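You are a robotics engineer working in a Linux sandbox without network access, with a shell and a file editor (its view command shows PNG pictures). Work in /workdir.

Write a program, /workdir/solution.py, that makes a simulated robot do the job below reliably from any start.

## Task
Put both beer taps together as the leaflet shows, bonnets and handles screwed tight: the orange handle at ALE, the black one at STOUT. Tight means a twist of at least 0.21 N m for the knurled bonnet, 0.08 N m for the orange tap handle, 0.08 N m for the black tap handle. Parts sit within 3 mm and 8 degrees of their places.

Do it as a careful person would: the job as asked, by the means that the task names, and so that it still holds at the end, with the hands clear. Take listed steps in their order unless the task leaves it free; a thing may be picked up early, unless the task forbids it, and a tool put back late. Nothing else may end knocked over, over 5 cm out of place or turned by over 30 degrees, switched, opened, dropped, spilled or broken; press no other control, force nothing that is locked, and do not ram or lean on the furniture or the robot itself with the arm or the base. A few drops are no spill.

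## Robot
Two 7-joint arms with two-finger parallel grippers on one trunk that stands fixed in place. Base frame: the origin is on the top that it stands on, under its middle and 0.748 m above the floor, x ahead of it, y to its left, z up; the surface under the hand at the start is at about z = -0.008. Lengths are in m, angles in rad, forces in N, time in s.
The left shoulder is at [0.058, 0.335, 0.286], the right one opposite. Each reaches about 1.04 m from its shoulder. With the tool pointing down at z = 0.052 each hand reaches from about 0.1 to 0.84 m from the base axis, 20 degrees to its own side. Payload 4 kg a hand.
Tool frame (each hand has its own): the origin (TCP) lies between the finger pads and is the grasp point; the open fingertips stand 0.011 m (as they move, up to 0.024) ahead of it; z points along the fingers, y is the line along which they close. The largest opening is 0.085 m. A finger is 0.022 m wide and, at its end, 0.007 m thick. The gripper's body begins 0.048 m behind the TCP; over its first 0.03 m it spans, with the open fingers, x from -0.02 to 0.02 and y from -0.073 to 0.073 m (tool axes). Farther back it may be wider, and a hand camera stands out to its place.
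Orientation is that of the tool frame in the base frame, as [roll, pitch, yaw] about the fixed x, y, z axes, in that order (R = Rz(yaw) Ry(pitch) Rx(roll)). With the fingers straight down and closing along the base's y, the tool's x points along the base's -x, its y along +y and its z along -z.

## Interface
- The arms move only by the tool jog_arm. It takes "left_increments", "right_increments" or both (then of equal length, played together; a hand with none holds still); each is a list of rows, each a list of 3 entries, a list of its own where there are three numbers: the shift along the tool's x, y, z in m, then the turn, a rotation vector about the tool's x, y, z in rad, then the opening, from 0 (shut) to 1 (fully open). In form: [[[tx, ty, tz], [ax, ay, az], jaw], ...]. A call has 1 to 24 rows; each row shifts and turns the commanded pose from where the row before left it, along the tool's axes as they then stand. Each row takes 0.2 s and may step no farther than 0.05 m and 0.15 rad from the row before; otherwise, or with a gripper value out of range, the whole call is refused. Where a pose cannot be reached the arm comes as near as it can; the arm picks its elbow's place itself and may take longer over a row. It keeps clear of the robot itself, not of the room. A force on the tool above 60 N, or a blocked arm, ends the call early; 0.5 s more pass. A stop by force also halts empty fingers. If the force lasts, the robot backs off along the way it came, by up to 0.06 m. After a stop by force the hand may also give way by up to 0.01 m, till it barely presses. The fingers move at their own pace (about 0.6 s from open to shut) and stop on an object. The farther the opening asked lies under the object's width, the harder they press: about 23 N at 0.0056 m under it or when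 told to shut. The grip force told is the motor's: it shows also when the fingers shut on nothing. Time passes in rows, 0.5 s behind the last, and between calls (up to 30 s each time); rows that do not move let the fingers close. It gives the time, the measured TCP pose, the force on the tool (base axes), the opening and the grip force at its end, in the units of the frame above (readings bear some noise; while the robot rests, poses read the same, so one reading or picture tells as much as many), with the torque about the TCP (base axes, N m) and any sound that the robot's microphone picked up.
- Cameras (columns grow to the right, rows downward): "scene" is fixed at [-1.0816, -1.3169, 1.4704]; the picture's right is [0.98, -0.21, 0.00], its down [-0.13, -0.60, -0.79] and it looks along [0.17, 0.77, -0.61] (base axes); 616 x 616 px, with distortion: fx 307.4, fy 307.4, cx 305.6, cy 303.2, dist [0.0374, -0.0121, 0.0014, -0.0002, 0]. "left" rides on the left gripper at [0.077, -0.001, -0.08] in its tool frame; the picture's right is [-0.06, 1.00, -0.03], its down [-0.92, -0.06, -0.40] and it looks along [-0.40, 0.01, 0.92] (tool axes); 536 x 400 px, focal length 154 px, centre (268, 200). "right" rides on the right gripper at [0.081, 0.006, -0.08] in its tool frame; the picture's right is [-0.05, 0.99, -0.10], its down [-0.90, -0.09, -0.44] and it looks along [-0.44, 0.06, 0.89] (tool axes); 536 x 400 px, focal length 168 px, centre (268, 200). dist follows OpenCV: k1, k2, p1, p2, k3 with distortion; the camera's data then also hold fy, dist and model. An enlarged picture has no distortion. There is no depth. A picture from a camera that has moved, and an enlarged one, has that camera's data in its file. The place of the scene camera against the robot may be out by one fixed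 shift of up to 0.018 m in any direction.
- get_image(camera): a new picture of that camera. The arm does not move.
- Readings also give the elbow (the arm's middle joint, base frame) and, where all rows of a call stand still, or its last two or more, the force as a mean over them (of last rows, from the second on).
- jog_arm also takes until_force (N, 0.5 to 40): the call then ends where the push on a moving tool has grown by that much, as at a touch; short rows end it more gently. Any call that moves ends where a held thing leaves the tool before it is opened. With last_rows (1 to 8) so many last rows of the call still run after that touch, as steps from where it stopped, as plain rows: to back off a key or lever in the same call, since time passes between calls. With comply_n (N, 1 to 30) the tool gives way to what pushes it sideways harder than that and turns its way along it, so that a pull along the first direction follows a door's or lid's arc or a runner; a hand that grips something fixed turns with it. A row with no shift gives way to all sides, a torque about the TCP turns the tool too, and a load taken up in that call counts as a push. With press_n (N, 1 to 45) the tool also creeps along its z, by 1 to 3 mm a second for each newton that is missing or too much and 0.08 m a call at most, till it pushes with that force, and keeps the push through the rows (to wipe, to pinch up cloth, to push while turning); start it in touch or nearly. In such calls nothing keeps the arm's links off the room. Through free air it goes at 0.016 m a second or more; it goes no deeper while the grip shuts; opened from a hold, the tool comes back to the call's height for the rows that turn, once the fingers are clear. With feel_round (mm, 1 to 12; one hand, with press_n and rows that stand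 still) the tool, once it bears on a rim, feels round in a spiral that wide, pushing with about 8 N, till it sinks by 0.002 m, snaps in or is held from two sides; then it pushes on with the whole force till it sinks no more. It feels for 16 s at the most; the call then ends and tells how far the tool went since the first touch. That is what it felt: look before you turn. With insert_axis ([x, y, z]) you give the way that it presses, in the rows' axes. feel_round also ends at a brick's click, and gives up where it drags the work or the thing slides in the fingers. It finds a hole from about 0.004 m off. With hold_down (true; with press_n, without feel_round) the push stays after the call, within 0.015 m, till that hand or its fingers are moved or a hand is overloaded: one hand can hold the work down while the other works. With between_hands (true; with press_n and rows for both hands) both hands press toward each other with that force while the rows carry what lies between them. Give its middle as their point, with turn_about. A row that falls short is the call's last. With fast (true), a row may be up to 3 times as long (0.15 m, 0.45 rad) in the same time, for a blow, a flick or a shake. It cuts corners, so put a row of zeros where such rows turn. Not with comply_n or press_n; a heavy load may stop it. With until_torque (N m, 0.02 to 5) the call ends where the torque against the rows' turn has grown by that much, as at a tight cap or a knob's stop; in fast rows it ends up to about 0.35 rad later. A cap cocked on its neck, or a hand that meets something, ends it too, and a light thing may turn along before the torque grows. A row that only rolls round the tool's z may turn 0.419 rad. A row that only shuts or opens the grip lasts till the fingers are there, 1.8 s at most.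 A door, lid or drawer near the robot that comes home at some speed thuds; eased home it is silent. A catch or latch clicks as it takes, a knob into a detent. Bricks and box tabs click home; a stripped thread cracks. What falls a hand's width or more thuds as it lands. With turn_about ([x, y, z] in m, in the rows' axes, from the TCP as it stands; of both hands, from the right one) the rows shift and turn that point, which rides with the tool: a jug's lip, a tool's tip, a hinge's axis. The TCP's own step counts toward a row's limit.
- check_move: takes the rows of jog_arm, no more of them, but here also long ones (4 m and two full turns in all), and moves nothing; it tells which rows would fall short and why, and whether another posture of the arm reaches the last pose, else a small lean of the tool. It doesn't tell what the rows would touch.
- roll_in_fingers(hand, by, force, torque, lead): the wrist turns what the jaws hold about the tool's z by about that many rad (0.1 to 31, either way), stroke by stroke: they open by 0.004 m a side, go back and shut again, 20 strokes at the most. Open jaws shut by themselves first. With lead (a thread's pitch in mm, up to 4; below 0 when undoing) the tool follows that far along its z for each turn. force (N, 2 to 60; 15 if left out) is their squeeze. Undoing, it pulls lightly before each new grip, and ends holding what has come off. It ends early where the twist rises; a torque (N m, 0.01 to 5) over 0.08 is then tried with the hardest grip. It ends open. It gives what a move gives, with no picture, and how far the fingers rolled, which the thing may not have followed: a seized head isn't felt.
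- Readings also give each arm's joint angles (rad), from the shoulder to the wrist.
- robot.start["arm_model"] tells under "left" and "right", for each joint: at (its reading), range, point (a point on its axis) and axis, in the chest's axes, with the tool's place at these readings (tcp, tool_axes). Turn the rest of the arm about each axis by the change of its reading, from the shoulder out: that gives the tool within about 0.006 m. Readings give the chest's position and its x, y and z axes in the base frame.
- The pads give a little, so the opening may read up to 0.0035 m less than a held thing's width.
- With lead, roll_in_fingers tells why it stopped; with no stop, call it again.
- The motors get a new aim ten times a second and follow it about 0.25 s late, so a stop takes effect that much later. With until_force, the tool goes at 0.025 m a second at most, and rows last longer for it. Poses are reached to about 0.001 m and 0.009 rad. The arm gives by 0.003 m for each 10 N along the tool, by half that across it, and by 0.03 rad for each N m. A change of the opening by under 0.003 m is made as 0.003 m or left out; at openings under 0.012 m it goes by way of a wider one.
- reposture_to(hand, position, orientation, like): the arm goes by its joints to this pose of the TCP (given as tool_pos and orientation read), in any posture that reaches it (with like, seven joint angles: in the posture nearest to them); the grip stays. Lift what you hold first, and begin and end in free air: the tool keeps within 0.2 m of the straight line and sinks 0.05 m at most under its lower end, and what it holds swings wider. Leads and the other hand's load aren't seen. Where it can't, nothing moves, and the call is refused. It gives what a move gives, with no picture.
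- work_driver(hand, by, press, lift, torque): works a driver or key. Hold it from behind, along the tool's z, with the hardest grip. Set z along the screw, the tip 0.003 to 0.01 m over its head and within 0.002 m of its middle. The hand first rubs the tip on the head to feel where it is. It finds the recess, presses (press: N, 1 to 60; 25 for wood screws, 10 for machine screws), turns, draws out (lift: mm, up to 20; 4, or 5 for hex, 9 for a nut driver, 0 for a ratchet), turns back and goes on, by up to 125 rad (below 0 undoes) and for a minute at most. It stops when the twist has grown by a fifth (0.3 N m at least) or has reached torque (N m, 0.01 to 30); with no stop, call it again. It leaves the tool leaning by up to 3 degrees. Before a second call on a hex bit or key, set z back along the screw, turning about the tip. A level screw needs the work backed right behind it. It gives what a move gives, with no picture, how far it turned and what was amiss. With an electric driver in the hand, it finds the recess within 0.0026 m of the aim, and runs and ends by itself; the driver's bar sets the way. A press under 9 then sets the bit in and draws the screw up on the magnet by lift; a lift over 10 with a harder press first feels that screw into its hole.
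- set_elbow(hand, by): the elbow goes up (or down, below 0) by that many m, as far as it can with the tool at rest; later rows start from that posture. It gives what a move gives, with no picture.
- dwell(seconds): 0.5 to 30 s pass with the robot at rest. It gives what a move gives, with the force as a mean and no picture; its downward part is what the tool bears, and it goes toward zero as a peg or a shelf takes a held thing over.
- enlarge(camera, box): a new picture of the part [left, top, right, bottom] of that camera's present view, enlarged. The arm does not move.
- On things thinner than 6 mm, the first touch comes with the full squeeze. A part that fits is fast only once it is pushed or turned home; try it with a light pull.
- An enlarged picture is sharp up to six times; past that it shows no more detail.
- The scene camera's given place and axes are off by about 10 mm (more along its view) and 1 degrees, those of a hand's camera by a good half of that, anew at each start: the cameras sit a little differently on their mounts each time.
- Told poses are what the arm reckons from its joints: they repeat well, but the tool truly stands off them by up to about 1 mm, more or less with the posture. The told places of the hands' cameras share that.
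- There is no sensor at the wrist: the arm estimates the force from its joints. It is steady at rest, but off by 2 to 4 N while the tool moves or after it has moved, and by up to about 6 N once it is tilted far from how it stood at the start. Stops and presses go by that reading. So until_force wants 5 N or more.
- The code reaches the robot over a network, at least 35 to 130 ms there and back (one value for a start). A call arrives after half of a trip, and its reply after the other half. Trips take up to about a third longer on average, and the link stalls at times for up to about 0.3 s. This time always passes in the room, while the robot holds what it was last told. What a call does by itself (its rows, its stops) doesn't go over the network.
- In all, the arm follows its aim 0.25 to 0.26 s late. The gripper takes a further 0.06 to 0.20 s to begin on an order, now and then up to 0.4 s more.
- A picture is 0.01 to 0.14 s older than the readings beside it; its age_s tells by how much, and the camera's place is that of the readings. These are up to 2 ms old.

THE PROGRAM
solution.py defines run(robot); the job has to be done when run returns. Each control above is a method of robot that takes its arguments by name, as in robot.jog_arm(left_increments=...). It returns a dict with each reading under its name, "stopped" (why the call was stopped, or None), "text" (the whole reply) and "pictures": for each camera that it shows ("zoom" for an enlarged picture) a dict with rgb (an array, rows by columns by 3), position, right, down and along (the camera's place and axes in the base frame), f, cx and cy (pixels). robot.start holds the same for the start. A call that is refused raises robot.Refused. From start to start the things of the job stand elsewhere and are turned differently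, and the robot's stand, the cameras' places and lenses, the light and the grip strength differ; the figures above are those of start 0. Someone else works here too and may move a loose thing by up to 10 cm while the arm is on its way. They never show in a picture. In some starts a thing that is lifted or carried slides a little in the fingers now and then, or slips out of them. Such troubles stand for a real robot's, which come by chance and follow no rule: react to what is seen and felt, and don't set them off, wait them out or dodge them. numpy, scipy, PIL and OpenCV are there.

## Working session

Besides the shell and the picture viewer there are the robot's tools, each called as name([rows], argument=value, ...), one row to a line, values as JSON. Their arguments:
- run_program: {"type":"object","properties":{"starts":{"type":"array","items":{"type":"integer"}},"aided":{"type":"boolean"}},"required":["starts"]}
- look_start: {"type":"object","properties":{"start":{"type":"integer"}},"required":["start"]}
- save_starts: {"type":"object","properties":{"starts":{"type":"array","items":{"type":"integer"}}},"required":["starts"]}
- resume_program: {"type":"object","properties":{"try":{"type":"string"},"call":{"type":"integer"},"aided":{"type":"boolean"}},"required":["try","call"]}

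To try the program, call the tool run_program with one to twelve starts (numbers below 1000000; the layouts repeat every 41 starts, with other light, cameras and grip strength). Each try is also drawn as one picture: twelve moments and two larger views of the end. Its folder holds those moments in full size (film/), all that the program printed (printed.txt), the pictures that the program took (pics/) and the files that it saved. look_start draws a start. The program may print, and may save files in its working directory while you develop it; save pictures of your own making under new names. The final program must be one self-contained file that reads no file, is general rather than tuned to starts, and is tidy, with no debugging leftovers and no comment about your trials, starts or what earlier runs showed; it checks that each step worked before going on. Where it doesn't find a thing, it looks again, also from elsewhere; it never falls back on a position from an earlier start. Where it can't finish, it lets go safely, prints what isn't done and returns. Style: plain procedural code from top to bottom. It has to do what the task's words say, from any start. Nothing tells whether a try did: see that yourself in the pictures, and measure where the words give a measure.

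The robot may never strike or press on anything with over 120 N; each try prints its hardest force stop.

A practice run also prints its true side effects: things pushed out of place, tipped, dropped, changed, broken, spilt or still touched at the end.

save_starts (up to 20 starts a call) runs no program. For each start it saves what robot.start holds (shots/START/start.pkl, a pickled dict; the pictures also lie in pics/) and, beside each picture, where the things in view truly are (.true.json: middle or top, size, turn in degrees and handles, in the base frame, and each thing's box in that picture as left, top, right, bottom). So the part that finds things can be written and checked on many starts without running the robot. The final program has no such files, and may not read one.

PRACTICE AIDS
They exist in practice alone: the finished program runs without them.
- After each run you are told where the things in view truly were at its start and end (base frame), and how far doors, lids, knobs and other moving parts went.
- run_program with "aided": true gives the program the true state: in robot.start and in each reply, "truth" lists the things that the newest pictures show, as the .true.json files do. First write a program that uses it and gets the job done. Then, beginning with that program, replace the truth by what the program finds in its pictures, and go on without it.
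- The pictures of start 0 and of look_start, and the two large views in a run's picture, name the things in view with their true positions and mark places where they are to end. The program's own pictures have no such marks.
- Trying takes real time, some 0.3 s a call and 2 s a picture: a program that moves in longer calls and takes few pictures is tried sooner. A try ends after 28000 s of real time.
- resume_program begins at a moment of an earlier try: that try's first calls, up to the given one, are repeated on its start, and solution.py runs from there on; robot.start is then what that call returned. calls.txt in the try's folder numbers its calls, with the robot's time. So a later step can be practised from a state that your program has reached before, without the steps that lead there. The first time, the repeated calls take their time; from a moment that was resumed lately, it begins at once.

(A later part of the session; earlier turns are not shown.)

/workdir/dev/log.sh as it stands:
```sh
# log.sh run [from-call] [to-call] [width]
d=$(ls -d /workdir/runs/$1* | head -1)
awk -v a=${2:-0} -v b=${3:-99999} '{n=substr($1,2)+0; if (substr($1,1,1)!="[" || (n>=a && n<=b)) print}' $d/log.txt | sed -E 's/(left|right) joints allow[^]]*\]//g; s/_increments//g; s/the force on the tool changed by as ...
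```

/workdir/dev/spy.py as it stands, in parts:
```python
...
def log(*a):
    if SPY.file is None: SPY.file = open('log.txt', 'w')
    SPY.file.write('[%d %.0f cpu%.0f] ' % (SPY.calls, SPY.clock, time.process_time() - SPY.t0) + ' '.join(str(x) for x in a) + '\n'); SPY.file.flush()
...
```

```bash
cd /workdir && sh dev/log.sh 024_start2 165 9999 250 
```

```text
      board p [ 359.6 -273.6   14.3] z [ 0. -0.  1.] yaw -110.4 size 1.013 score 1.37 seen 4.1
      board p [242.9 278.5  16.4] z [0. 0. 1.] yaw -81.5 size 1.013 score 1.44 seen 3.1
      orange handle p [ 327.3 -377.6   19.4] z [ 0.183 -0.961 -0.205] yaw 10.7 size 1.013 score 0.67 seen 3.2
      black handle p [415.5 149.1   8.3] z [ 0.588 -0.808  0.036] yaw 36.0 size 1.013 score 0.66 seen 5.1
      lever p [ 404.2 -241.3   32.8] z [0.001 0.005 1.   ] yaw -20.4 size 1.013 score 0.55 seen 3.4
      lever p [266.4 328.3  35.2] z [0.003 0.003 1.   ] yaw 8.5 size 1.013 score 0.54 seen 2.1
      washer p [204.7 329.3  27. ] z [0.01  0.001 1.   ] yaw 8.5 size 1.013 score 0.90 seen 2.4
      washer p [ 350.6 -210.8   25. ] z [ 0.01  -0.004  1.   ] yaw -20.4 size 1.013 score 0.82 seen 4.7
      collar p [ 166.4 -196.4    0.9] z [-0.006 -0.001  1.   ] yaw -0.0 size 1.013 score 0.84 seen 4.0
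      collar p [338.1 189.8   1.2] z [0.001 0.021 1.   ] yaw 0.0 size 1.013 score 0.83 seen 3.6
      bonnet p [ 174.7 -279.     6.5] z [ 0.009 -0.011  1.   ] yaw 0.0 size 1.013 score 0.68 seen 3.3
      bonnet p [230.9 241.6  24.2] z [0.001 0.011 1.   ] yaw -0.0 size 1.013 score 0.60 seen 3.9
[165 246 cpu42]    fit grasp washer moved [0.  0.1 0. ] turn [-0.1 -0.1 -0. ] score 0.80 seen 1.00
[166 250 cpu42]   . jog_arm {'right': 8, 'until_force': 8} p [0.3504, -0.2102, 0.0459] F [-0.5, 1.1, 0.1] M [-0.28, -0.04, 0.05] gap 0.0335 0.0 | 
[167 251 cpu42]   . jog_arm {'right': 2} p [0.3504, -0.2102, 0.046] F [-0.4, 1.0, 0.4] M [-0.27, -0.02, 0.05] gap 0.0197 30.1 | 
[167 251 cpu42] > grasp  -> True 
[168 254 cpu42]   . jog_arm {'right': 9} p [0.3504, -0.2104, 0.1016] F [-0.4, 1.5, -1.4] M [-0.26, -0.06, -0.2] gap 0.0197 29.9 | 
[169 254 cpu42]    fit see_load washer moved [-0.1 -0.3  0.2] turn [-0.1 -0.1 -0. ] score 0.70 seen 0.98
[169 254 cpu42] > pick  -> True 
[171 257 cpu42]   . jog_arm {'right': 13} p [0.2985, 0.035, 0.1815] F [0.6, -1.1, -0.9] M [0.18, 0.12, 0.0] gap 0.0197 29.7 | 
[172 257 cpu42]    fit see_load washer moved [-0.2  0.   0.2] turn [ 0.  -0.2  0. ] score 0.73 seen 0.99
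[172 257 cpu42]    fit line_up lever moved [ 0.3 -0.2  0. ] turn [ 0.   0.1 -0. ] score 0.55 seen 0.89
[173 259 cpu42]   . jog_arm {'right': 6} p [0.2992, 0.0369, 0.149] F [-0.6, 1.1, 0.8] M [-0.16, -0.09, 0.16] gap 0.0197 29.6 | 
[174 260 cpu42]   . jog_arm {'right': 2} p [0.2994, 0.037, 0.1493] F [-0.6, 1.1, 0.7] M [-0.14, -0.08, 0.16] gap 0.0197 29.9 | 
[175 261 cpu42]   . jog_arm {'right': 2} p [0.3005, 0.0359, 0.148] F [-0.3, 1.8, -0.2] M [-0.33, -0.01, 0.14] gap 0.0197 29.5 | 
[176 262 cpu42]   . jog_arm {'right': 2} p [0.2997, 0.0374, 0.1492] F [-0.1, 0.4, -1.1] M [-0.09, -0.1, 0.03] gap 0.0197 30.5 | 
[176 262 cpu42] > line_up  right ALE [0. 0. 0.] -> True ('<washer p [-0.1 -0.3 21.3] z [ 0.007 -0.002 -1.   ] yaw 35.5 size 1.013 score 0.80 seen 1.0>', 'rise 37.4')
[177 265 cpu42]   . jog_arm {'right': 21, 'until_force': 6} p [0.2997, 0.0376, 0.1314] F [0.0, 0.2, 1.5] M [-0.14, 0.08, 0.07] gap 0.0197 29.9 | stopped in row 12 (right hand): TOUCH
[178 267 cpu42]   . jog_arm {'right': 2} p [0.2996, 0.0376, 0.1314] F [-0.1, 0.3, 0.9] M [-0.12, 0.07, 0.05] gap 0.0316 0.1 | 
[179 268 cpu42]   . jog_arm {'right': 6} p [0.2995, 0.0368, 0.1921] F [0.1, -0.2, -1.7] M [0.06, 0.08, -0.12] gap 0.0316 0.0 | 
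[179 268 cpu42] > put_on  right ALE -> True 
[181 271 cpu42]   . jog_arm {'right': 7} p [0.3261, -0.0458, 0.1881] F [-0.5, 1.7, -1.8] M [-0.21, 0.05, -0.13] gap 0.0316 0.0 | 
[184 274 cpu43]   . jog_arm {'right': 9} p [0.2348, 0.1067, 0.1876] F [0.8, 0.4, -1.0] M [-0.04, 0.13, -0.02] gap 0.0316 0.1 | 
[185 274 cpu43] > see_on_tap  right ALE washer -> <washer p [299.4  36.3  90.3] z [0.    0.004 1.   ] yaw -5.1 size 1.013 score 0.76 seen 1.7> rise -0.2 off [-0.   0.5]
[185 274 cpu43] CHECKPOINT 185 INSTALL STOUT washer
[185 274 cpu44] > plan_pick  -> right <washer p [204.7 329.3  27. ] z [0.01  0.001 1.   ] yaw 8.5 size 1.013 score 0.90 seen 2.4> <grip p [205. 329.  48.] z [-0.01 -0.   -1.  ] gap 34 cost 0.02> 
[185 274 cpu45] > plan_pick  -> right <washer p [204.7 329.3  27. ] z [0.01  0.001 1.   ] yaw 8.5 size 1.013 score 0.90 seen 2.4> <grip p [205. 329.  48.] z [-0.01 -0.   -1.  ] gap 34 cost 0.02> 
[187 278 cpu45]   . jog_arm {'right': 8} p [0.1804, 0.2107, 0.1387] F [-0.3, 0.3, -0.2] M [0.02, -0.11, 0.04] gap 0.0316 0.0 | 
[190 281 cpu45]   . jog_arm {'right': 10} p [0.225, 0.3229, 0.1385] F [0.4, 0.6, 0.1] M [-0.13, 0.08, 0.05] gap 0.0316 0.0 | 
[191 281 cpu45] > inspect  right <washer p [204.8 329.3  25.2] z [ 0. -0.  1.] yaw 8.5 size 1.013 score 0.90 seen 2.4> -> True 
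[191 281 cpu45] > plan_pick  -> right <washer p [204.8 329.3  25.2] z [ 0. -0.  1.] yaw 8.5 size 1.013 score 0.90 seen 2.4> <grip p [205. 329.  46.] z [-0.  0. -1.] gap 34 cost 0.00> 
[192 281 cpu46]   check right hand would fall short: row 4, 5, 6, 7 (row 4: joint 4 at its end (1 is at the shoulder); short by 0.015 m and 0.0 rad; another posture of the arm reaches the last pose)
[193 281 cpu46]   check right hand would fall short: row 4, 5, 6, 7 (row 4: joint 4 at its end (1 is at the shoulder); short by 0.015 m and 0.0 rad; another posture of the arm reaches the last pose)
[194 281 cpu46]   check right hand would fall short: row 4, 5, 6, 7, 8, 9, 10, 11 (row 4: joint 4 at its end (1 is at the shoulder); short by 0.015 m and 0.0 rad; another posture of the arm reaches the last pose)
[194 281 cpu46] > NO TRAVEL grasp right [0.2265 0.3234 0.1383] [0.2048 0.3293 0.1011] [-0.  0. -1.]
[194 281 cpu46] > grasp  -> False 
[194 281 cpu46] > pick  -> False 
[194 281 cpu46] > plan_pick  -> right <washer p [204.8 329.3  25.2] z [ 0. -0.  1.] yaw 8.5 size 1.013 score 0.90 seen 2.4> <grip p [205. 329.  46.] z [-0.  0. -1.] gap 34 cost 0.01> 
[194 281 cpu47] > plan_pick  -> right <washer p [204.8 329.3  25.2] z [ 0. -0.  1.] yaw 8.5 size 1.013 score 0.90 seen 2.4> <grip p [205. 329.  46.] z [-0.  0. -1.] gap 34 cost 0.01> 
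[196 286 cpu47]   . jog_arm {'right': 5} p [0.225, 0.323, 0.1367] F [-0.2, 1.2, 0.9] M [-0.14, 0.01, 0.1] gap 0.0343 0.1 | 
[199 289 cpu47]   . jog_arm {'right': 10} p [0.1807, 0.211, 0.1368] F [0.0, 1.1, 0.2] M [-0.12, 0.04, -0.04] gap 0.0343 0.0 | 
[200 289 cpu47] > inspect  right <washer p [204.8 329.3  25. ] z [ 0. -0.  1.] yaw 8.5 size 1.013 score 0.90 seen 2.4> -> True 
[200 289 cpu48] > plan_pick  -> right <washer p [204.8 329.3  25. ] z [ 0. -0.  1.] yaw 8.5 size 1.013 score 0.90 seen 2.4> <grip p [205. 329.  46.] z [-0.  0. -1.] gap 34 cost 0.01> 
[201 289 cpu48]   check right hand would fall short: row 13, 14, 15, 16 (row 13: joint 4, 6 at its end (1 is at the shoulder); short by 0.004 m and 0.035 rad; another posture of the arm reaches the last pose)
[202 289 cpu48]   check right hand would fall short: row 13, 14, 15, 16 (row 13: joint 4, 6 at its end (1 is at the shoulder); short by 0.005 m and 0.035 rad; another posture of the arm reaches the last pose)
[203 289 cpu48]   check right hand would fall short: row 8, 9, 10, 11, 12, 13, 14, 15, 16 (row 8: joint 6 at its end (1 is at the shoulder); short by 0.009 m and 0.035 rad; another posture of the arm reaches the last pose)
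[203 289 cpu48] > NO TRAVEL grasp right [0.1818 0.212  0.1364] [0.2048 0.3293 0.101 ] [-0.  0. -1.]
[203 289 cpu48] > grasp  -> False 
[203 289 cpu48] > pick  -> False 
[203 289 cpu48] Traceback (most recent call last):
  File "solution.py", line 1759, in run
    test(job)
    ~~~~^^^^^
  File "solution.py", line 1816, in test
    if job.taps or learn_bench(job): assemble(job)
                                     ~~~~~~~~^^^^^
  File "solution.py", line 1670, in assemble
    if not install(job, tap, tap.handle if step == "handle" else step):
           ~~~~~~~^^^^^^^^^^^^^^^^^^^^^^^^^^^^^^^^^^^^^^^^^^^^^^^^^^^^
  File "solution.py", line 1810, in install
    return _install(job, tap, kind)
  File "solution.py", line 1625, in install
    arm = fetch(job, tap, kind, attempt)
  File "solution.py", line 1813, in fetch
    if attempt > globals().get('MAX_ATTEMPT', 9): raise RuntimeError('too many attempts')
                                                  ^^^^^^^^^^^^^^^^^^^^^^^^^^^^^^^^^^^^^^^
RuntimeError: too many attempts

[203 289 cpu48] CHECKPOINT 203 end
```

View /workdir/runs/024_start0/film.png

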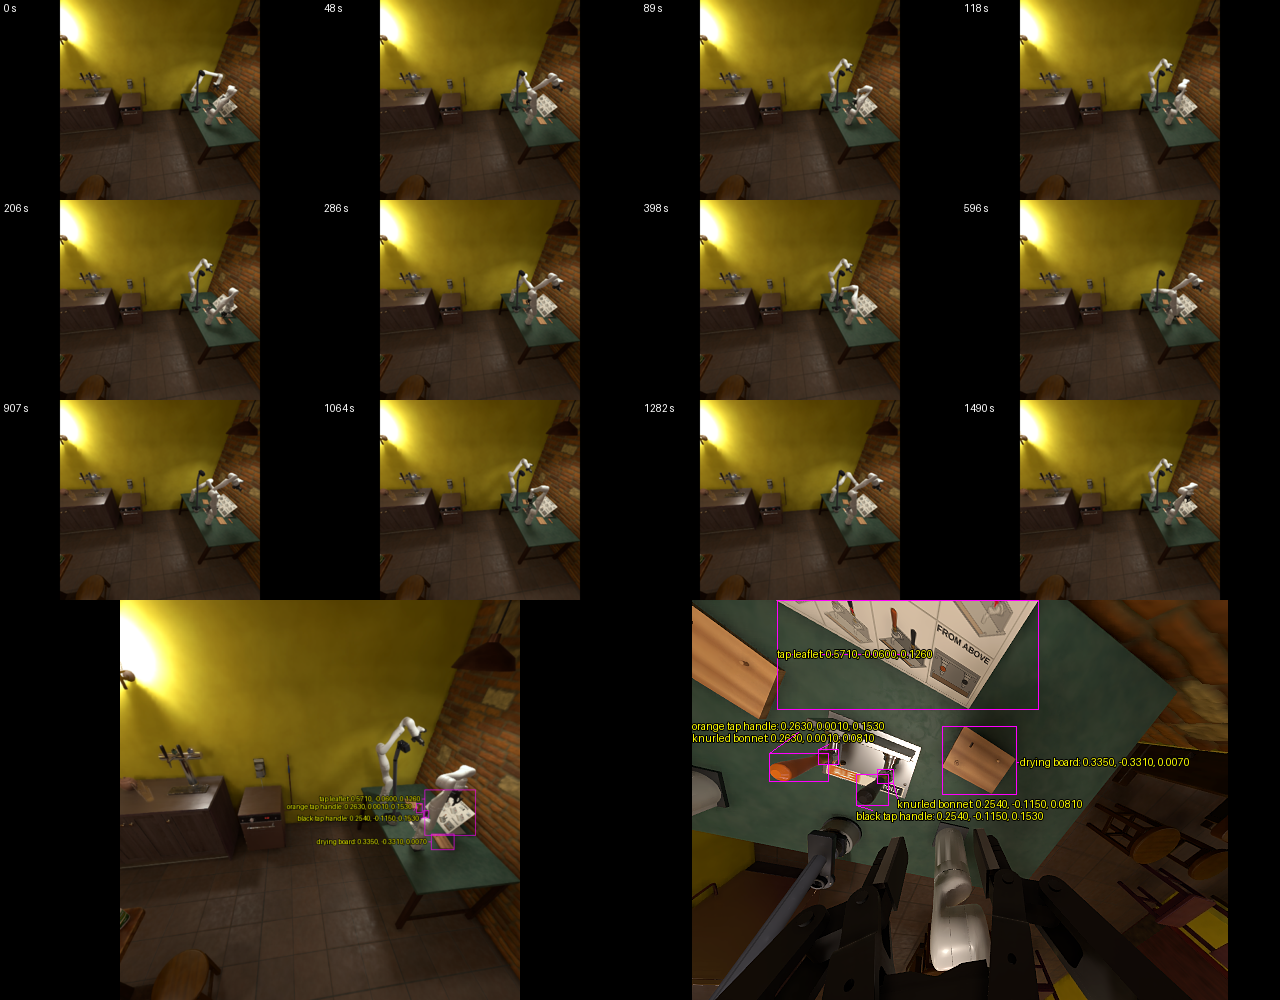

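```bash
cd /workdir && sh dev/log.sh 024_start0 103 109 330; echo; sh dev/log.sh 024_start0 278 308 420 | grep -v "fit "; echo; sh dev/log.sh 024_start0 355 376 420
```

```text
      board p [ 334.6 -331.1   10.9] z [-0. -0.  1.] yaw -101.6 size 0.996 score 1.20 seen 3.5
      board p [363.4 230.   11. ] z [ 0. -0.  1.] yaw -112.2 size 0.996 score 1.42 seen 3.0
      orange handle p [ 501.2 -367.6    7.1] z [0.074 0.996 0.056] yaw 175.8 size 0.996 score 0.58 seen 3.0
      black handle p [443.5 142.9   3. ] z [ 0.039 -0.998  0.045] yaw 2.2 size 0.996 score 0.54 seen 4.8
      lever p [407.8 260.9  27.8] z [ 0.009 -0.017  1.   ] yaw -22.2 size 0.996 score 0.63 seen 3.5
      lever p [ 373.  -293.5   27.1] z [0.002 0.005 1.   ] yaw -11.6 size 0.996 score 0.46 seen 3.0
      washer p [356.3 292.1  21.3] z [-0.    -0.017  1.   ] yaw -22.2 size 0.996 score 0.78 seen 2.9
      washer p [ 316.5 -271.4   20.5] z [-0.026 -0.013  1.   ] yaw -11.7 size 0.996 score 0.74 seen 3.8
      collar p [293.2 327.3  -2.3] z [ 0.012 -0.04   0.999] yaw -0.0 size 0.996 score 0.78 seen 2.6
      collar p [343.6 -56.9  -2.8] z [0.036 0.007 0.999] yaw -0.0 size 0.996 score 0.74 seen 3.8
      bonnet p [ 150.  -272.4    1. ] z [0.008 0.014 1.   ] yaw -0.0 size 0.996 score 0.70 seen 3.9
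      bonnet p [184.2 219.6   2.3] z [ 0.003 -0.009  1.   ] yaw 0.0 size 0.996 score 0.62 seen 4.7
[103 166 cpu39]   . jog_arm {'right': 19} p [0.3747, -0.2945, 0.1127] F [-0.7, 0.7, 0.5] M [0.11, -0.14, -0.03] gap 0.0216 0.1 | 
[104 166 cpu39]    fit grasp lever moved [-0.4 -0.1  0. ] turn [-0. -0.  0.] score 0.61 seen 1.00
[105 169 cpu39]   . jog_arm {'right': 9, 'until_force': 8} p [0.3733, -0.2924, 0.0565] F [0.7, 0.2, 0.8] M [0.08, 0.12, 0.11] gap 0.0216 0.1 | 
[106 170 cpu39]   . jog_arm {'right': 2} p [0.3731, -0.2935, 0.0568] F [-0.3, 0.9, 0.0] M [0.02, -0.04, 0.11] gap 0.0216 0.2 | 
[107 171 cpu39]   . jog_arm {'right': 2} p [0.3731, -0.2935, 0.0568] F [-0.3, 0.8, 0.1] M [0.02, -0.04, 0.1] gap 0.0075 23.0 | 
[107 171 cpu39] > grasp  -> True 
[108 173 cpu39]   . jog_arm {'right': 9} p [0.3732, -0.2932, 0.0964] F [-1.5, 1.5, 0.4] M [-0.08, -0.19, -0.08] gap 0.0 18.1 | stopped in row 6 (right hand): the held thing left the tool; the commanded pose is now the measured one
[108 173 cpu39] > pick  -> False 
      board p [363.4 230.   11. ] z [ 0. -0.  1.] yaw -112.2 size 0.996 score 1.42 seen 3.0
      orange handle p [ 501.2 -367.6    7.1] z [0.074 0.996 0.056] yaw 175.8 size 0.996 score 0.58 seen 3.0
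      black handle p [443.5 142.9   3. ] z [ 0.039 -0.998  0.045] yaw 2.2 size 0.996 score 0.54 seen 4.8
      lever p [407.8 260.9  27.8] z [ 0.009 -0.017  1.   ] yaw -22.2 size 0.996 score 0.63 seen 3.5
      washer p [356.3 292.1  21.3] z [-0.    -0.017  1.   ] yaw -22.2 size 0.996 score 0.78 seen 2.9
      washer p [ 316.5 -271.4   20.5] z [-0.026 -0.013  1.   ] yaw -11.7 size 0.996 score 0.74 seen 3.8
      collar p [293.2 327.3  -2.3] z [ 0.012 -0.04   0.999] yaw -0.0 size 0.996 score 0.78 seen 2.6
      collar p [343.6 -56.9  -2.8] z [0.036 0.007 0.999] yaw -0.0 size 0.996 score 0.74 seen 3.8
      bonnet p [ 150.  -272.4    1. ] z [0.008 0.014 1.   ] yaw -0.0 size 0.996 score 0.70 seen 3.9
      bonnet p [184.2 219.6   2.3] z [ 0.003 -0.009  1.   ] yaw 0.0 size 0.996 score 0.62 seen 4.7
      board p [ 334.6 -331.2   10.4] z [0. 0. 1.] yaw -101.6 size 0.996 score 1.41 seen 3.6
      lever p [ 373.3 -293.1   28.7] z [ 0.006 -0.001  1.   ] yaw -11.6 size 0.996 score 0.54 seen 5.1

      board p [ 334.6 -331.1   10.9] z [-0. -0.  1.] yaw -101.6 size 0.996 score 1.20 seen 3.5
      board p [363.4 230.   11. ] z [ 0. -0.  1.] yaw -112.2 size 0.996 score 1.42 seen 3.0
      orange handle p [ 501.2 -367.6    7.1] z [0.074 0.996 0.056] yaw 175.8 size 0.996 score 0.58 seen 3.0
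      black handle p [443.5 142.9   3. ] z [ 0.039 -0.998  0.045] yaw 2.2 size 0.996 score 0.54 seen 4.8
      lever p [407.8 260.9  27.8] z [ 0.009 -0.017  1.   ] yaw -22.2 size 0.996 score 0.63 seen 3.5
      lever p [ 373.  -293.5   27.1] z [0.002 0.005 1.   ] yaw -11.6 size 0.996 score 0.46 seen 3.0
      washer p [356.3 292.1  21.3] z [-0.    -0.017  1.   ] yaw -22.2 size 0.996 score 0.78 seen 2.9
      washer p [ 316.5 -271.4   20.5] z [-0.026 -0.013  1.   ] yaw -11.7 size 0.996 score 0.74 seen 3.8
      collar p [293.2 327.3  -2.3] z [ 0.012 -0.04   0.999] yaw -0.0 size 0.996 score 0.78 seen 2.6
      collar p [343.6 -56.9  -2.8] z [0.036 0.007 0.999] yaw -0.0 size 0.996 score 0.74 seen 3.8
      bonnet p [ 150.  -272.4    1. ] z [0.008 0.014 1.   ] yaw -0.0 size 0.996 score 0.70 seen 3.9
      bonnet p [184.2 219.6   2.3] z [ 0.003 -0.009  1.   ] yaw 0.0 size 0.996 score 0.62 seen 4.7
      board p [363.4 230.   11. ] z [ 0. -0.  1.] yaw -112.2 size 0.996 score 1.42 seen 3.0
      orange handle p [ 501.2 -367.6    7.1] z [0.074 0.996 0.056] yaw 175.8 size 0.996 score 0.58 seen 3.0
      black handle p [443.5 142.9   3. ] z [ 0.039 -0.998  0.045] yaw 2.2 size 0.996 score 0.54 seen 4.8
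      lever p [407.8 260.9  27.8] z [ 0.009 -0.017  1.   ] yaw -22.2 size 0.996 score 0.63 seen 3.5
      washer p [356.3 292.1  21.3] z [-0.    -0.017  1.   ] yaw -22.2 size 0.996 score 0.78 seen 2.9
      washer p [ 316.5 -271.4   20.5] z [-0.026 -0.013  1.   ] yaw -11.7 size 0.996 score 0.74 seen 3.8
      collar p [293.2 327.3  -2.3] z [ 0.012 -0.04   0.999] yaw -0.0 size 0.996 score 0.78 seen 2.6
      collar p [343.6 -56.9  -2.8] z [0.036 0.007 0.999] yaw -0.0 size 0.996 score 0.74 seen 3.8
      bonnet p [ 150.  -272.4    1. ] z [0.008 0.014 1.   ] yaw -0.0 size 0.996 score 0.70 seen 3.9
      bonnet p [184.2 219.6   2.3] z [ 0.003 -0.009  1.   ] yaw 0.0 size 0.996 score 0.62 seen 4.7
      board p [ 334.6 -331.2   10.4] z [0. 0. 1.] yaw -101.6 size 0.996 score 1.41 seen 3.6
      lever p [ 373.3 -293.1   28.7] z [ 0.006 -0.001  1.   ] yaw -11.6 size 0.996 score 0.54 seen 5.1
[278 405 cpu65]   . jog_arm {'right': 5} p [0.2633, 0.0006, 0.1464] F [0.2, -1.0, 1.8] M [0.27, -0.03, -0.08] gap 0.0297 23.0 | 
[278 405 cpu65] > line_up  right ALE [0. 0. 0.] -> True ('<bonnet p [ 0.2 -0.2 19.7] z [ 0.007  0.002 -1.   ] yaw 75.1 size 0.996 score 0.67 seen 1.0>', 'rise 44.1')
[279 410 cpu65]   . jog_arm {'right': 24, 'until_force': 6} p [0.2627, 0.001, 0.1061] F [0.4, -0.1, 1.3] M [0.03, -0.02, 0.03] gap 0.0297 22.8 | stopped in row 23 (right hand): TOUCH
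[280 418 cpu65]   . jog_arm {'right': 22, 'press_n': 4, 'until_torque': 0.25} p [0.2626, 0.0009, 0.1046] F [1.8, 0.8, 3.8] M [0.03, 0.17, 0.04] gap 0.0291 23.0 | 
[281 420 cpu65]   . jog_arm {'right': 2} p [0.2625, 0.0008, 0.1037] F [1.8, 0.7, 1.3] M [-0.05, 0.17, 0.0] gap 0.0417 0.1 | 
[282 422 cpu65]   . jog_arm {'right': 6} p [0.2625, 0.0003, 0.1642] F [0.0, 0.4, -0.7] M [0.06, 0.02, -0.11] gap 0.0417 0.0 | 
[282 422 cpu65] > put_on  right ALE -> True 
[284 424 cpu65]   . jog_arm {'right': 7} p [0.2068, -0.0622, 0.1879] F [-2.0, 1.7, 0.1] M [-0.08, -0.24, -0.04] gap 0.0417 0.0 | 
[287 427 cpu65]   . jog_arm {'right': 9} p [0.2928, 0.0937, 0.1877] F [-0.1, 1.3, -0.8] M [-0.13, -0.03, -0.04] gap 0.0417 0.0 | 
[288 427 cpu66] > see_on_tap  right ALE bonnet -> <bonnet p [262.5   0.8  85.1] z [0.006 0.003 1.   ] yaw -4.3 size 0.996 score 0.60 seen 1.8> rise 2.5 off [0.4 0.1]
[290 433 cpu66]   . jog_arm {'right': 24} p [0.2718, 0.031, 0.1674] F [1.0, -0.9, 1.0] M [0.17, 0.13, 0.0] gap 0.0417 0.0 | 
[291 437 cpu66]   . jog_arm {'right': 14} p [0.2623, 0.0006, 0.1578] F [0.7, -0.3, 0.9] M [0.17, 0.04, -0.01] gap 0.0417 0.1 | 
[293 440 cpu66]   . jog_arm {'right': 8, 'until_force': 8} p [0.2619, 0.0006, 0.1047] F [0.4, -0.7, 3.0] M [0.29, 0.03, -0.05] gap 0.0417 0.0 | 
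[294 441 cpu66]   . jog_arm {'right': 2} p [0.2621, 0.0004, 0.105] F [1.0, -1.2, 3.2] M [0.22, 0.05, -0.04] gap 0.0297 22.8 | 
[294 441 cpu66] > grasp  -> True 
[295 450 cpu66]   . jog_arm {'right': 22, 'press_n': 4, 'until_torque': 0.25} p [0.2628, 0.0003, 0.1036] F [3.0, 1.4, 3.8] M [-0.22, -0.06, 0.09] gap 0.0297 23.0 | 
[296 508 cpu66]   . roll_in_fingers {'hand': 'right', 'by': 10, 'force': 20, 'torque': 0.315, 'lead': 1.5} p [0.2626, 0.0006, 0.1015] F [1.2, 0.9, 0.0] M [-0.06, 0.17, -0.06] gap 0.0453 0.1 | fingers rolled: 10.001 strokes: 7
[297 536 cpu66]   . roll_in_fingers {'hand': 'right', 'by': 10, 'force': 20, 'torque': 0.315, 'lead': 1.5} p [0.2621, 0.0007, 0.1016] F [-0.5, 0.7, -0.2] M [0.05, -0.1, -0.04] gap 0.0435 0.1 | fingers rolled: 2.094 strokes: 4 stopped: the twist at the wrist rose to the torque asked for
[298 538 cpu66]   . jog_arm {'right': 2} p [0.2621, 0.0007, 0.1017] F [-0.5, 0.1, 0.9] M [0.04, -0.1, -0.08] gap 0.0291 23.0 | 
[299 544 cpu66]   . jog_arm {'right': 24, 'until_torque': 0.36} p [0.2623, 0.0008, 0.1015] F [1.6, 0.9, 1.3] M [-0.15, 0.21, 0.17] gap 0.0291 22.9 | 
[300 546 cpu66]   . jog_arm {'right': 2} p [0.2623, 0.0008, 0.1015] F [1.3, 0.6, 1.3] M [-0.06, 0.19, -0.08] gap 0.0384 0.0 | 
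[300 546 cpu66]    borne bonnet 0.25 
[301 547 cpu66]   . jog_arm {'right': 2} p [0.2623, 0.0008, 0.1015] F [1.5, 0.8, 1.3] M [-0.13, 0.21, -0.05] gap 0.0291 23.1 | 
[302 549 cpu66]   . jog_arm {'right': 24, 'until_torque': 0.36} p [0.2623, 0.0009, 0.1015] F [-1.0, 0.3, 1.6] M [-0.12, -0.05, -0.04] gap 0.0297 22.7 | stopped in row 5 (right hand): the torque grew by the amount asked; the commanded pose is now the measured one
[303 550 cpu66]   . jog_arm {'right': 2} p [0.2623, 0.0009, 0.1014] F [-0.6, 0.7, -0.1] M [-0.07, -0.07, 0.03] gap 0.0375 0.0 | 
[303 550 cpu66]    borne bonnet -0.07 stopped in row 5 (right 
[304 552 cpu66]   . jog_arm {'right': 2} p [0.2623, 0.0009, 0.1015] F [-0.5, 0.6, 0.1] M [-0.09, -0.07, 0.02] gap 0.0297 22.4 | 
[305 558 cpu66]   . jog_arm {'right': 24, 'until_torque': 0.36} p [0.2621, 0.0013, 0.1015] F [-2.8, 3.8, 1.3] M [-0.02, -0.37, 0.26] gap 0.0291 22.6 | 
[306 559 cpu66]   . jog_arm {'right': 2} p [0.2622, 0.001, 0.1014] F [-1.9, 1.2, 0.9] M [-0.06, -0.37, -0.02] gap 0.0375 0.2 | 
[306 559 cpu66]    borne bonnet 0.28 
[306 559 cpu66] > tighten  right -> True 
[307 560 cpu66]   . jog_arm {'right': 2} p [0.2622, 0.0011, 0.1014] F [-1.9, 1.2, 0.9] M [-0.07, -0.37, -0.01] gap 0.0495 0.0 | 
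[308 562 cpu66]   . jog_arm {'right': 6} p [0.2622, 0.0008, 0.1617] F [-0.2, 1.2, 0.6] M [-0.18, -0.02, -0.12] gap 0.0495 0.1 | 

      board p [ 334.6 -331.1   10.9] z [-0. -0.  1.] yaw -101.6 size 0.996 score 1.20 seen 3.5
      board p [363.4 230.   11. ] z [ 0. -0.  1.] yaw -112.2 size 0.996 score 1.42 seen 3.0
      orange handle p [ 501.2 -367.6    7.1] z [0.074 0.996 0.056] yaw 175.8 size 0.996 score 0.58 seen 3.0
      black handle p [443.5 142.9   3. ] z [ 0.039 -0.998  0.045] yaw 2.2 size 0.996 score 0.54 seen 4.8
      lever p [407.8 260.9  27.8] z [ 0.009 -0.017  1.   ] yaw -22.2 size 0.996 score 0.63 seen 3.5
      lever p [ 373.  -293.5   27.1] z [0.002 0.005 1.   ] yaw -11.6 size 0.996 score 0.46 seen 3.0
      washer p [356.3 292.1  21.3] z [-0.    -0.017  1.   ] yaw -22.2 size 0.996 score 0.78 seen 2.9
      washer p [ 316.5 -271.4   20.5] z [-0.026 -0.013  1.   ] yaw -11.7 size 0.996 score 0.74 seen 3.8
      collar p [293.2 327.3  -2.3] z [ 0.012 -0.04   0.999] yaw -0.0 size 0.996 score 0.78 seen 2.6
      collar p [343.6 -56.9  -2.8] z [0.036 0.007 0.999] yaw -0.0 size 0.996 score 0.74 seen 3.8
      bonnet p [ 150.  -272.4    1. ] z [0.008 0.014 1.   ] yaw -0.0 size 0.996 score 0.70 seen 3.9
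      bonnet p [184.2 219.6   2.3] z [ 0.003 -0.009  1.   ] yaw 0.0 size 0.996 score 0.62 seen 4.7
      board p [363.4 230.   11. ] z [ 0. -0.  1.] yaw -112.2 size 0.996 score 1.42 seen 3.0
      orange handle p [ 501.2 -367.6    7.1] z [0.074 0.996 0.056] yaw 175.8 size 0.996 score 0.58 seen 3.0
      black handle p [443.5 142.9   3. ] z [ 0.039 -0.998  0.045] yaw 2.2 size 0.996 score 0.54 seen 4.8
      lever p [407.8 260.9  27.8] z [ 0.009 -0.017  1.   ] yaw -22.2 size 0.996 score 0.63 seen 3.5
      washer p [356.3 292.1  21.3] z [-0.    -0.017  1.   ] yaw -22.2 size 0.996 score 0.78 seen 2.9
      washer p [ 316.5 -271.4   20.5] z [-0.026 -0.013  1.   ] yaw -11.7 size 0.996 score 0.74 seen 3.8
      collar p [293.2 327.3  -2.3] z [ 0.012 -0.04   0.999] yaw -0.0 size 0.996 score 0.78 seen 2.6
      collar p [343.6 -56.9  -2.8] z [0.036 0.007 0.999] yaw -0.0 size 0.996 score 0.74 seen 3.8
      bonnet p [ 150.  -272.4    1. ] z [0.008 0.014 1.   ] yaw -0.0 size 0.996 score 0.70 seen 3.9
      bonnet p [184.2 219.6   2.3] z [ 0.003 -0.009  1.   ] yaw 0.0 size 0.996 score 0.62 seen 4.7
      board p [ 334.6 -331.2   10.4] z [0. 0. 1.] yaw -101.6 size 0.996 score 1.41 seen 3.6
      lever p [ 373.3 -293.1   28.7] z [ 0.006 -0.001  1.   ] yaw -11.6 size 0.996 score 0.54 seen 5.1
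[355 640 cpu73]   . jog_arm {'left': 2} p [0.2539, -0.1152, 0.1058] F [-2.2, -0.7, 2.7] M [0.06, -0.05, -0.03] gap 0.03 22.8 | 
[355 640 cpu73] > grasp  -> True 
[356 649 cpu73]   . jog_arm {'left': 24, 'press_n': 4, 'until_torque': 0.25} p [0.2537, -0.1149, 0.1043] F [-1.7, 0.6, 2.2] M [0.02, -0.08, 0.0] gap 0.03 22.7 | 
[357 696 cpu73]   . roll_in_fingers {'hand': 'left', 'by': 10, 'force': 20, 'torque': 0.315, 'lead': 1.5} p [0.2535, -0.115, 0.1024] F [-0.5, 0.5, -1.1] M [-0.1, -0.05, -0.03] gap 0.0447 0.2 | fingers rolled: 10.001 strokes: 4
[358 735 cpu73]   . roll_in_fingers {'hand': 'left', 'by': 10, 'force': 20, 'torque': 0.315, 'lead': 1.5} p [0.254, -0.1152, 0.103] F [-0.6, -0.1, -0.3] M [-0.01, -0.15, -0.05] gap 0.0447 0.1 | fingers rolled: 2.531 strokes: 4 stopped: the twist at the wrist rose to the torque asked for
[359 736 cpu73]   . jog_arm {'left': 2} p [0.254, -0.1152, 0.103] F [-0.4, 0.1, -0.2] M [-0.14, -0.05, -0.01] gap 0.0297 22.4 | 
[360 744 cpu73]   . jog_arm {'left': 24, 'until_torque': 0.36} p [0.2541, -0.1156, 0.103] F [-0.7, -0.3, -1.9] M [-0.07, -0.06, 0.22] gap 0.0297 23.2 | 
[361 745 cpu73]   . jog_arm {'left': 2} p [0.2541, -0.1152, 0.1027] F [0.6, -0.6, -1.7] M [0.12, 0.09, 0.02] gap 0.0381 0.1 | 
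[361 745 cpu73]    borne bonnet 0.20 
[362 747 cpu73]   . jog_arm {'left': 6} p [0.2542, -0.1156, 0.1029] F [-1.3, -0.3, -0.7] M [-0.04, -0.08, -0.05] gap 0.0375 0.0 | 
[363 748 cpu73]   . jog_arm {'left': 2} p [0.2538, -0.1149, 0.1027] F [-2.6, 1.4, 0.4] M [0.1, -0.03, -0.01] gap 0.03 22.2 | 
[364 754 cpu73]   . jog_arm {'left': 24, 'until_torque': 0.36} p [0.2541, -0.1149, 0.1027] F [-0.9, -0.1, -1.6] M [0.15, -0.09, 0.09] gap 0.0291 23.0 | stopped in row 18 (left hand): the torque grew by the amount asked; the commanded pose is now the measured one
[365 756 cpu73]   . jog_arm {'left': 2} p [0.2541, -0.1149, 0.1026] F [-1.2, -1.0, -1.7] M [0.15, -0.1, 0.07] gap 0.0384 0.1 | 
[365 756 cpu73]    borne bonnet 0.02 stopped in row 18 (left 
[366 757 cpu73]   . jog_arm {'left': 2} p [0.2541, -0.1149, 0.1027] F [-0.9, -0.9, -2.0] M [0.13, -0.05, 0.09] gap 0.0291 22.8 | 
[367 764 cpu73]   . jog_arm {'left': 24, 'until_torque': 0.36} p [0.2544, -0.1152, 0.1026] F [-0.8, -1.8, -1.4] M [0.18, -0.03, 0.16] gap 0.0288 23.0 | 
[368 765 cpu73]   . jog_arm {'left': 2} p [0.2543, -0.1152, 0.1026] F [-0.4, -1.4, -1.5] M [0.23, 0.0, -0.03] gap 0.0384 0.1 | 
[368 765 cpu73]    borne bonnet 0.19 
[369 767 cpu73]   . jog_arm {'left': 6} p [0.2542, -0.115, 0.1031] F [0.2, 0.0, -1.4] M [-0.13, 0.1, -0.09] gap 0.0384 0.2 | 
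[370 768 cpu73]   . jog_arm {'left': 2} p [0.2536, -0.1147, 0.1033] F [-1.9, 0.6, -0.6] M [-0.02, 0.11, -0.11] gap 0.0297 22.5 | 
[371 777 cpu73]   . jog_arm {'left': 24, 'until_torque': 0.36} p [0.2539, -0.1145, 0.103] F [0.2, -0.9, -1.1] M [0.27, 0.11, -0.03] gap 0.0291 23.0 | stopped in row 24 (left hand): the torque grew by the amount asked; the commanded pose is now the measured one
[372 778 cpu73]   . jog_arm {'left': 2} p [0.2539, -0.1145, 0.1029] F [0.5, -1.4, -1.4] M [0.28, 0.12, -0.05] gap 0.0384 0.1 | 
[372 778 cpu73]    borne bonnet 0.02 stopped in row 24 (left 
[373 780 cpu73]   . jog_arm {'left': 2} p [0.2539, -0.1145, 0.103] F [0.6, -1.2, -0.9] M [0.35, 0.17, -0.01] gap 0.0291 22.5 | 
[374 781 cpu73]   . jog_arm {'left': 24, 'until_torque': 0.36} p [0.2539, -0.1145, 0.1029] F [-1.3, 0.1, -0.8] M [-0.01, -0.14, 0.01] gap 0.0291 22.5 | stopped in row 3 (left hand): the torque grew by the amount asked; the commanded pose is now the measured one
[375 782 cpu73]   . jog_arm {'left': 2} p [0.2539, -0.1145, 0.1029] F [-1.2, -0.1, -1.2] M [0.0, -0.15, 0.02] gap 0.0387 0.0 | 
[375 782 cpu73]    borne bonnet -0.01 stopped in row 3 (left h
[376 784 cpu73]   . jog_arm {'left': 2} p [0.2539, -0.1145, 0.1029] F [-1.5, 0.4, 0.5] M [0.09, -0.08, 0.05] gap 0.0291 22.8 | 
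```

```bash
cd /workdir && sh dev/log.sh 024_start0 484 9999 210 | grep -v "  \. \|plan_pick"
```

```text
      board p [ 334.6 -331.1   10.9] z [-0. -0.  1.] yaw -101.6 size 0.996 score 1.20 seen 3.5
      board p [363.4 230.   11. ] z [ 0. -0.  1.] yaw -112.2 size 0.996 score 1.42 seen 3.0
      orange handle p [ 501.2 -367.6    7.1] z [0.074 0.996 0.056] yaw 175.8 size 0.996 score 0.58 seen 3.0
      black handle p [443.5 142.9   3. ] z [ 0.039 -0.998  0.045] yaw 2.2 size 0.996 score 0.54 seen 4.8
      lever p [407.8 260.9  27.8] z [ 0.009 -0.017  1.   ] yaw -22.2 size 0.996 score 0.63 seen 3.5
      lever p [ 373.  -293.5   27.1] z [0.002 0.005 1.   ] yaw -11.6 size 0.996 score 0.46 seen 3.0
      washer p [356.3 292.1  21.3] z [-0.    -0.017  1.   ] yaw -22.2 size 0.996 score 0.78 seen 2.9
      washer p [ 316.5 -271.4   20.5] z [-0.026 -0.013  1.   ] yaw -11.7 size 0.996 score 0.74 seen 3.8
      collar p [293.2 327.3  -2.3] z [ 0.012 -0.04   0.999] yaw -0.0 size 0.996 score 0.78 seen 2.6
      collar p [343.6 -56.9  -2.8] z [0.036 0.007 0.999] yaw -0.0 size 0.996 score 0.74 seen 3.8
      bonnet p [ 150.  -272.4    1. ] z [0.008 0.014 1.   ] yaw -0.0 size 0.996 score 0.70 seen 3.9
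      bonnet p [184.2 219.6   2.3] z [ 0.003 -0.009  1.   ] yaw 0.0 size 0.996 score 0.62 seen 4.7
      board p [363.4 230.   11. ] z [ 0. -0.  1.] yaw -112.2 size 0.996 score 1.42 seen 3.0
      orange handle p [ 501.2 -367.6    7.1] z [0.074 0.996 0.056] yaw 175.8 size 0.996 score 0.58 seen 3.0
      black handle p [443.5 142.9   3. ] z [ 0.039 -0.998  0.045] yaw 2.2 size 0.996 score 0.54 seen 4.8
      lever p [407.8 260.9  27.8] z [ 0.009 -0.017  1.   ] yaw -22.2 size 0.996 score 0.63 seen 3.5
      washer p [356.3 292.1  21.3] z [-0.    -0.017  1.   ] yaw -22.2 size 0.996 score 0.78 seen 2.9
      washer p [ 316.5 -271.4   20.5] z [-0.026 -0.013  1.   ] yaw -11.7 size 0.996 score 0.74 seen 3.8
      collar p [293.2 327.3  -2.3] z [ 0.012 -0.04   0.999] yaw -0.0 size 0.996 score 0.78 seen 2.6
      collar p [343.6 -56.9  -2.8] z [0.036 0.007 0.999] yaw -0.0 size 0.996 score 0.74 seen 3.8
      bonnet p [ 150.  -272.4    1. ] z [0.008 0.014 1.   ] yaw -0.0 size 0.996 score 0.70 seen 3.9
      bonnet p [184.2 219.6   2.3] z [ 0.003 -0.009  1.   ] yaw 0.0 size 0.996 score 0.62 seen 4.7
      board p [ 334.6 -331.2   10.4] z [0. 0. 1.] yaw -101.6 size 0.996 score 1.41 seen 3.6
      lever p [ 373.3 -293.1   28.7] z [ 0.006 -0.001  1.   ] yaw -11.6 size 0.996 score 0.54 seen 5.1
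[485 1043 cpu83]    fit see_load collar moved [-0.  -0.4 -0. ] turn [-0.  -0.3  0. ] score 0.76 seen 0.81
[485 1043 cpu83] > pick  -> True 
[488 1047 cpu83]    fit see_load collar moved [-0.4 -0.1 -0.1] turn [-0.1  0.1 -0. ] score 0.64 seen 0.89
[488 1047 cpu83]    fit line_up lever moved [ 0.9 -0.3  0. ] turn [0.2 0.1 0. ] score 0.53 seen 0.66
[492 1052 cpu83] > line_up  right STOUT [0. 0. 0.] -> True ('<collar p [-0.1 -0.5 20.1] z [ 0.01  -0.002 -1.   ] yaw 75.2 size 0.996 score 0.73 seen 1.0>', 'rise 27.8')
[495 1059 cpu83] > put_on  right STOUT -> True 
[501 1064 cpu84] > see_on_tap  right STOUT collar -> <collar p [ 254.  -114.5   94.5] z [0.01  0.004 1.   ] yaw -4.3 size 0.996 score 0.78 seen 1.7> rise -1.4 off [0.5 0.1]
[501 1064 cpu84] CHECKPOINT 501 INSTALL ALE orange handle
[507 1073 cpu85] > inspect  right <orange handle p [ 502.6 -367.9    5.3] z [0.077 0.996 0.039] yaw 175.6 size 0.996 score 0.58 seen 3.0> -> True 
[510 1078 cpu85]    fit grasp orange handle moved [ 0.6 -0.1 -0. ] turn [-0.  -0.2 -0.2] score 0.46 seen 1.00
[515 1086 cpu85] > grasp  -> True 
[517 1088 cpu86]    fit see_load orange handle moved [0.5 0.  0.4] turn [-0.   0.3  0.2] score 0.51 seen 0.91
[517 1088 cpu86] > pick  -> True 
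[520 1093 cpu86]    fit see_load orange handle moved [-0.2 -0.2 -0.2] turn [-0.  -0.  -0.1] score 0.52 seen 0.91
[524 1099 cpu86]    fit grasp orange handle moved [-0.7 -1.   0. ] turn [ 0.2  1.3 -0. ] score 0.60 seen 0.64
[529 1107 cpu86] > grasp  -> True 
[534 1118 cpu86] > hand_over  right ALE -> True 
[537 1122 cpu86]    fit see_load orange handle moved [-1.  -0.4  0.4] turn [ 0.8 -0.2 -0. ] score 0.57 seen 1.00
[537 1122 cpu86]    fit line_up lever moved [-0.4 -0.1  0. ] turn [-0.  0.  0.] score 0.45 seen 0.61
[541 1128 cpu86] > line_up  left ALE [0. 0. 0.] -> True ('<orange handle p [-0.8 -0.4 48.1] z [-0.017  0.013 -1.   ] yaw 179.9 size 0.996 score 0.60 seen 0.6>', 'rise 17.5')
[545 1142 cpu86] > put_on  left ALE -> True 
[551 1147 cpu87] > see_on_tap  left ALE orange handle -> <orange handle p [262.1   0.6 158.4] z [0.009 0.004 1.   ] yaw -4.3 size 0.996 score 0.58 seen 2.0> rise 4.9 off [ 0.  -0.1]
[555 1157 cpu87]    fit grasp orange handle moved [-0.   0.5 -0. ] turn [-0.4  0.4  0. ] score 0.61 seen 1.00
[558 1163 cpu87] > grasp  -> True 
[564 1260 cpu87]    borne orange handle 0.22 stopped in row 4 (left h
[567 1265 cpu87]    borne orange handle 0.16 stopped in row 4 (left h
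[567 1265 cpu87] > tighten  left -> True 
[575 1273 cpu88] > see_on_tap  left ALE orange handle -> <orange handle p [262.1   0.3 154.3] z [0.007 0.002 1.   ] yaw -4.3 size 0.996 score 0.54 seen 2.0> rise 0.8 off [-0.  -0.4]
[575 1273 cpu88] CHECKPOINT 575 INSTALL STOUT black handle
[581 1282 cpu90] > inspect  left <black handle p [443.8 143.1   4.5] z [ 0.028 -0.999  0.038] yaw 1.6 size 0.996 score 0.54 seen 4.8> -> True 
[585 1290 cpu91]    fit grasp black handle moved [-0.   0.4 -0. ] turn [-0.1  0.9 -0.4] score 0.63 seen 1.00
[587 1295 cpu91] > grasp  -> True 
[589 1298 cpu91]    fit see_load black handle moved [-0.1  0.1 -0.1] turn [-0.2 -0.  -0.6] score 0.58 seen 0.93
[589 1298 cpu91] > pick  -> True 
[592 1301 cpu92]    fit see_load black handle moved [ 0.4 -0.1 -0.2] turn [0.  0.2 0.1] score 0.52 seen 0.95
[596 1308 cpu92]    fit grasp black handle moved [-0.3  0.6  0. ] turn [-1.3  0.6  0. ] score 0.55 seen 0.72
[600 1314 cpu92] > grasp  -> True 
[605 1325 cpu92] > hand_over  left STOUT -> True 
[609 1334 cpu92]    fit see_load black handle moved [0.6 0.3 0.1] turn [-1.2  0.4  0. ] score 0.51 seen 1.00
[609 1334 cpu92]    fit line_up lever moved [-0.7  0.3  0. ] turn [-0.  0.  0.] score 0.37 seen 0.56
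[611 1337 cpu92] > line_up  right STOUT [0. 0. 0.] -> True ('<black handle p [ 0.9  0.3 47.9] z [-0.016 -0.021 -1.   ] yaw -15.0 size 0.996 score 0.55 seen 0.7>', 'rise 17.1')
[615 1351 cpu92] > put_on  right STOUT -> True 
[621 1356 cpu93] > see_on_tap  right STOUT black handle -> <black handle p [ 253.5 -115.2  158.5] z [-0.003 -0.003  1.   ] yaw -4.3 size 0.996 score 0.56 seen 2.0> rise 5.0 off [ 0.1 -0.7]
[625 1368 cpu93]    fit grasp black handle moved [0.4 0.3 0. ] turn [-0.3  0.1 -0. ] score 0.59 seen 1.00
[628 1374 cpu93] > grasp  -> True 
[634 1472 cpu93]    borne black handle 0.17 stopped in row 5 (right 
[637 1478 cpu93]    borne black handle 0.16 stopped in row 10 (right
[637 1478 cpu93] > tighten  right -> True 
[645 1486 cpu94] > see_on_tap  right STOUT black handle -> <black handle p [ 254.1 -114.6  154.2] z [ 0.001 -0.002  1.   ] yaw -4.3 size 0.996 score 0.52 seen 2.0> rise 0.7 off [ 0.6 -0. ]
[647 1490 cpu94] CHECKPOINT 647 end
```

```bash
cd /workdir && cat > dev/log.sh <<'E'
# log.sh run [from-call] [to-call] [width]
d=$(ls -d /workdir/runs/$1* | head -1)
awk -v a=${2:-0} -v b=${3:-99999} '{if (substr($0,1,1)=="[") n=substr($1,2)+0; if (n>=a && n<=b) print}' $d/log.txt | sed -E "s/(left|right) joints allow[^]]*\]//g; s/_increments//g; s/the force on the tool changed by as much as was asked.*/TOUCH/; s/ cpu[0-9]*\]/]/; s/; the commanded pose is now the measured one//; s/ yaw [-0-9.]* size [0-9.]*//g; s/jog_arm //; s/'//g; s/  +/ /g" | cut -c1-${4:-330}
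E
cat > solution.py <<'E'
import numpy as np
def run(robot):
    h='right'
    def j(by,jaw,n=1):
        r=robot.jog_arm(**{h+'_increments':[[[0,0,0],[0,0,by],jaw]]*n})
        return r
    def yaw():
        r=robot.get_image(camera=h)
        return [(t['name'][:8],t.get('yaw'),t['centre']) for t in r.get('truth',[]) if 'bonnet' in t['name'] and t['centre'][2]>0.05]
    def series(by,jaw,n):
        o=[]
        for k in range(n):
            r=j(by,jaw);o.append('%.2f/%.1f'%(r[h+'_moment'][2],r[h+'_finger_gap']*1000) if not jaw else '%.2f'%r[h+'_moment'][2])
        print(by,jaw,' '.join(o),r['clock'])
    print(yaw())
    series(-0.04,0.45,8);series(0.04,0.45,12);series(-0.2,0.45,6);series(0.04,0.45,4)
    j(0,0,2)
    series(0.04,0,15);print(yaw())
    series(0.04,0,15);print(yaw())
    series(0.02,0,20);series(0,0,4);print(yaw())
    j(0,0.45,2);series(0,0.45,2)
E
```

```text
(no output)
```

resume_program(try="024_start0", call=297, aided=true)

```text
start 0: the program ran to its end; ended at 614 s after 92 calls; force stops 0; side effects: the hand isn't clear of tap bonnet; picture: runs/025_start0/film.png
truly, at the start (base frame, m): tap lever middle [0.409, 0.261, 0.029], turned 68.0 degrees; bearing washer middle [0.357, 0.292, 0.02], turned -117.0 degrees; brass collar middle [0.294, 0.327, -0.003], turned 1.0 degrees; tap lever middle [0.374, -0.293, 0.029], turned 78.0 degrees; bearing washer middle [0.317, -0.271, 0.02], turned -116.0 degrees; brass collar middle [0.344, -0.057, -0.003], turned -145.0 degrees; knurled bonnet middle [0.185, 0.22, 0.0], turned -23.0 degrees; orange tap handle middle [0.503, -0.368, 0.004], turned -4.0 degrees; black tap handle middle [0.444, 0.143, 0.004], turned -170.0 degrees; tap leaflet middle [0.571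, -0.06, 0.126], turned -97.0 degrees; drying board middle [0.364, 0.23, 0.007], turned -112.0 degrees; drying board middle [0.335, -0.331, 0.007], turned -102.0 degrees
truly, at the end (base frame, m): tap lever middle [0.254, -0.115, 0.085], turned 85.0 degrees; bearing washer middle [0.263, 0.001, 0.084], turned 171.0 degrees; brass collar middle [0.294, 0.327, -0.003], turned 1.0 degrees; tap lever middle [0.263, 0.001, 0.085], turned 83.0 degrees; bearing washer middle [0.254, -0.115, 0.084], turned -100.0 degrees; brass collar middle [0.344, -0.057, -0.003], turned -145.0 degrees; knurled bonnet middle [0.263, 0.001, 0.082], turned -177.0 degrees; orange tap handle middle [0.503, -0.368, 0.004], turned -4.0 degrees; knurled bonnet middle [0.151, -0.272, 0.0], turned -36.0 degrees; black tap handle middle [0.444, 0.143, 0.004], turned -170.0 degrees; drying board middle [0.364, 0.23, 0.007], turned -112.0 degrees; tap leaflet middle [0.571, -0.06, 0.126], turned -97.0 degrees; drying board middle [0.335, -0.331, 0.007], turned -102.0 degrees
[('knurled ', -171.0, [0.263, 0.001, 0.082])]
-0.04 0.45 0.00 -0.04 -0.08 -0.16 -0.16 -0.13 -0.05 -0.08 543.4
0.04 0.45 -0.14 -0.15 -0.18 -0.14 -0.11 -0.14 -0.11 -0.10 -0.06 -0.07 -0.04 -0.14 553.5
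-0.2 0.45 -0.12 -0.15 -0.13 -0.08 -0.03 -0.05 558.7
0.04 0.45 -0.06 -0.16 -0.17 -0.17 562.1
0.04 0 -0.02/30.0 0.04/29.7 0.04/29.7 -0.11/29.7 -0.06/29.1 0.00/29.1 0.06/28.8 0.19/29.1 0.15/29.1 0.17/29.7 0.11/29.7 0.17/29.7 0.24/29.7 0.14/30.0 0.22/30.0 576.7
[('knurled ', -173.0, [0.263, 0.001, 0.082])]
0.04 0 0.13/29.7 0.11/29.7 0.08/29.7 0.01/29.1 -0.04/29.1 0.10/28.8 0.16/29.1 0.31/29.1 0.14/29.7 0.03/29.7 0.11/29.7 0.05/29.7 0.15/30.0 0.16/30.0 0.17/29.7 590.3
[('knurled ', -175.0, [0.263, 0.001, 0.082])]
0.02 0 0.17/29.7 0.15/29.7 0.17/29.7 0.19/29.7 0.13/29.1 -0.03/29.1 0.01/29.1 0.03/29.1 0.08/28.8 0.08/28.8 0.12/28.8 0.11/29.1 0.13/29.1 0.14/29.1 0.14/29.1 0.16/29.7 0.13/29.7 0.19/29.7 0.17/29.7 0.16/29.7 607.4
0 0 0.11/29.7 0.06/29.7 0.04/29.7 -0.01/29.7 610.8
[('knurled ', -177.0, [0.263, 0.001, 0.082])]
0 0.45 -0.07 -0.06 613.8
```

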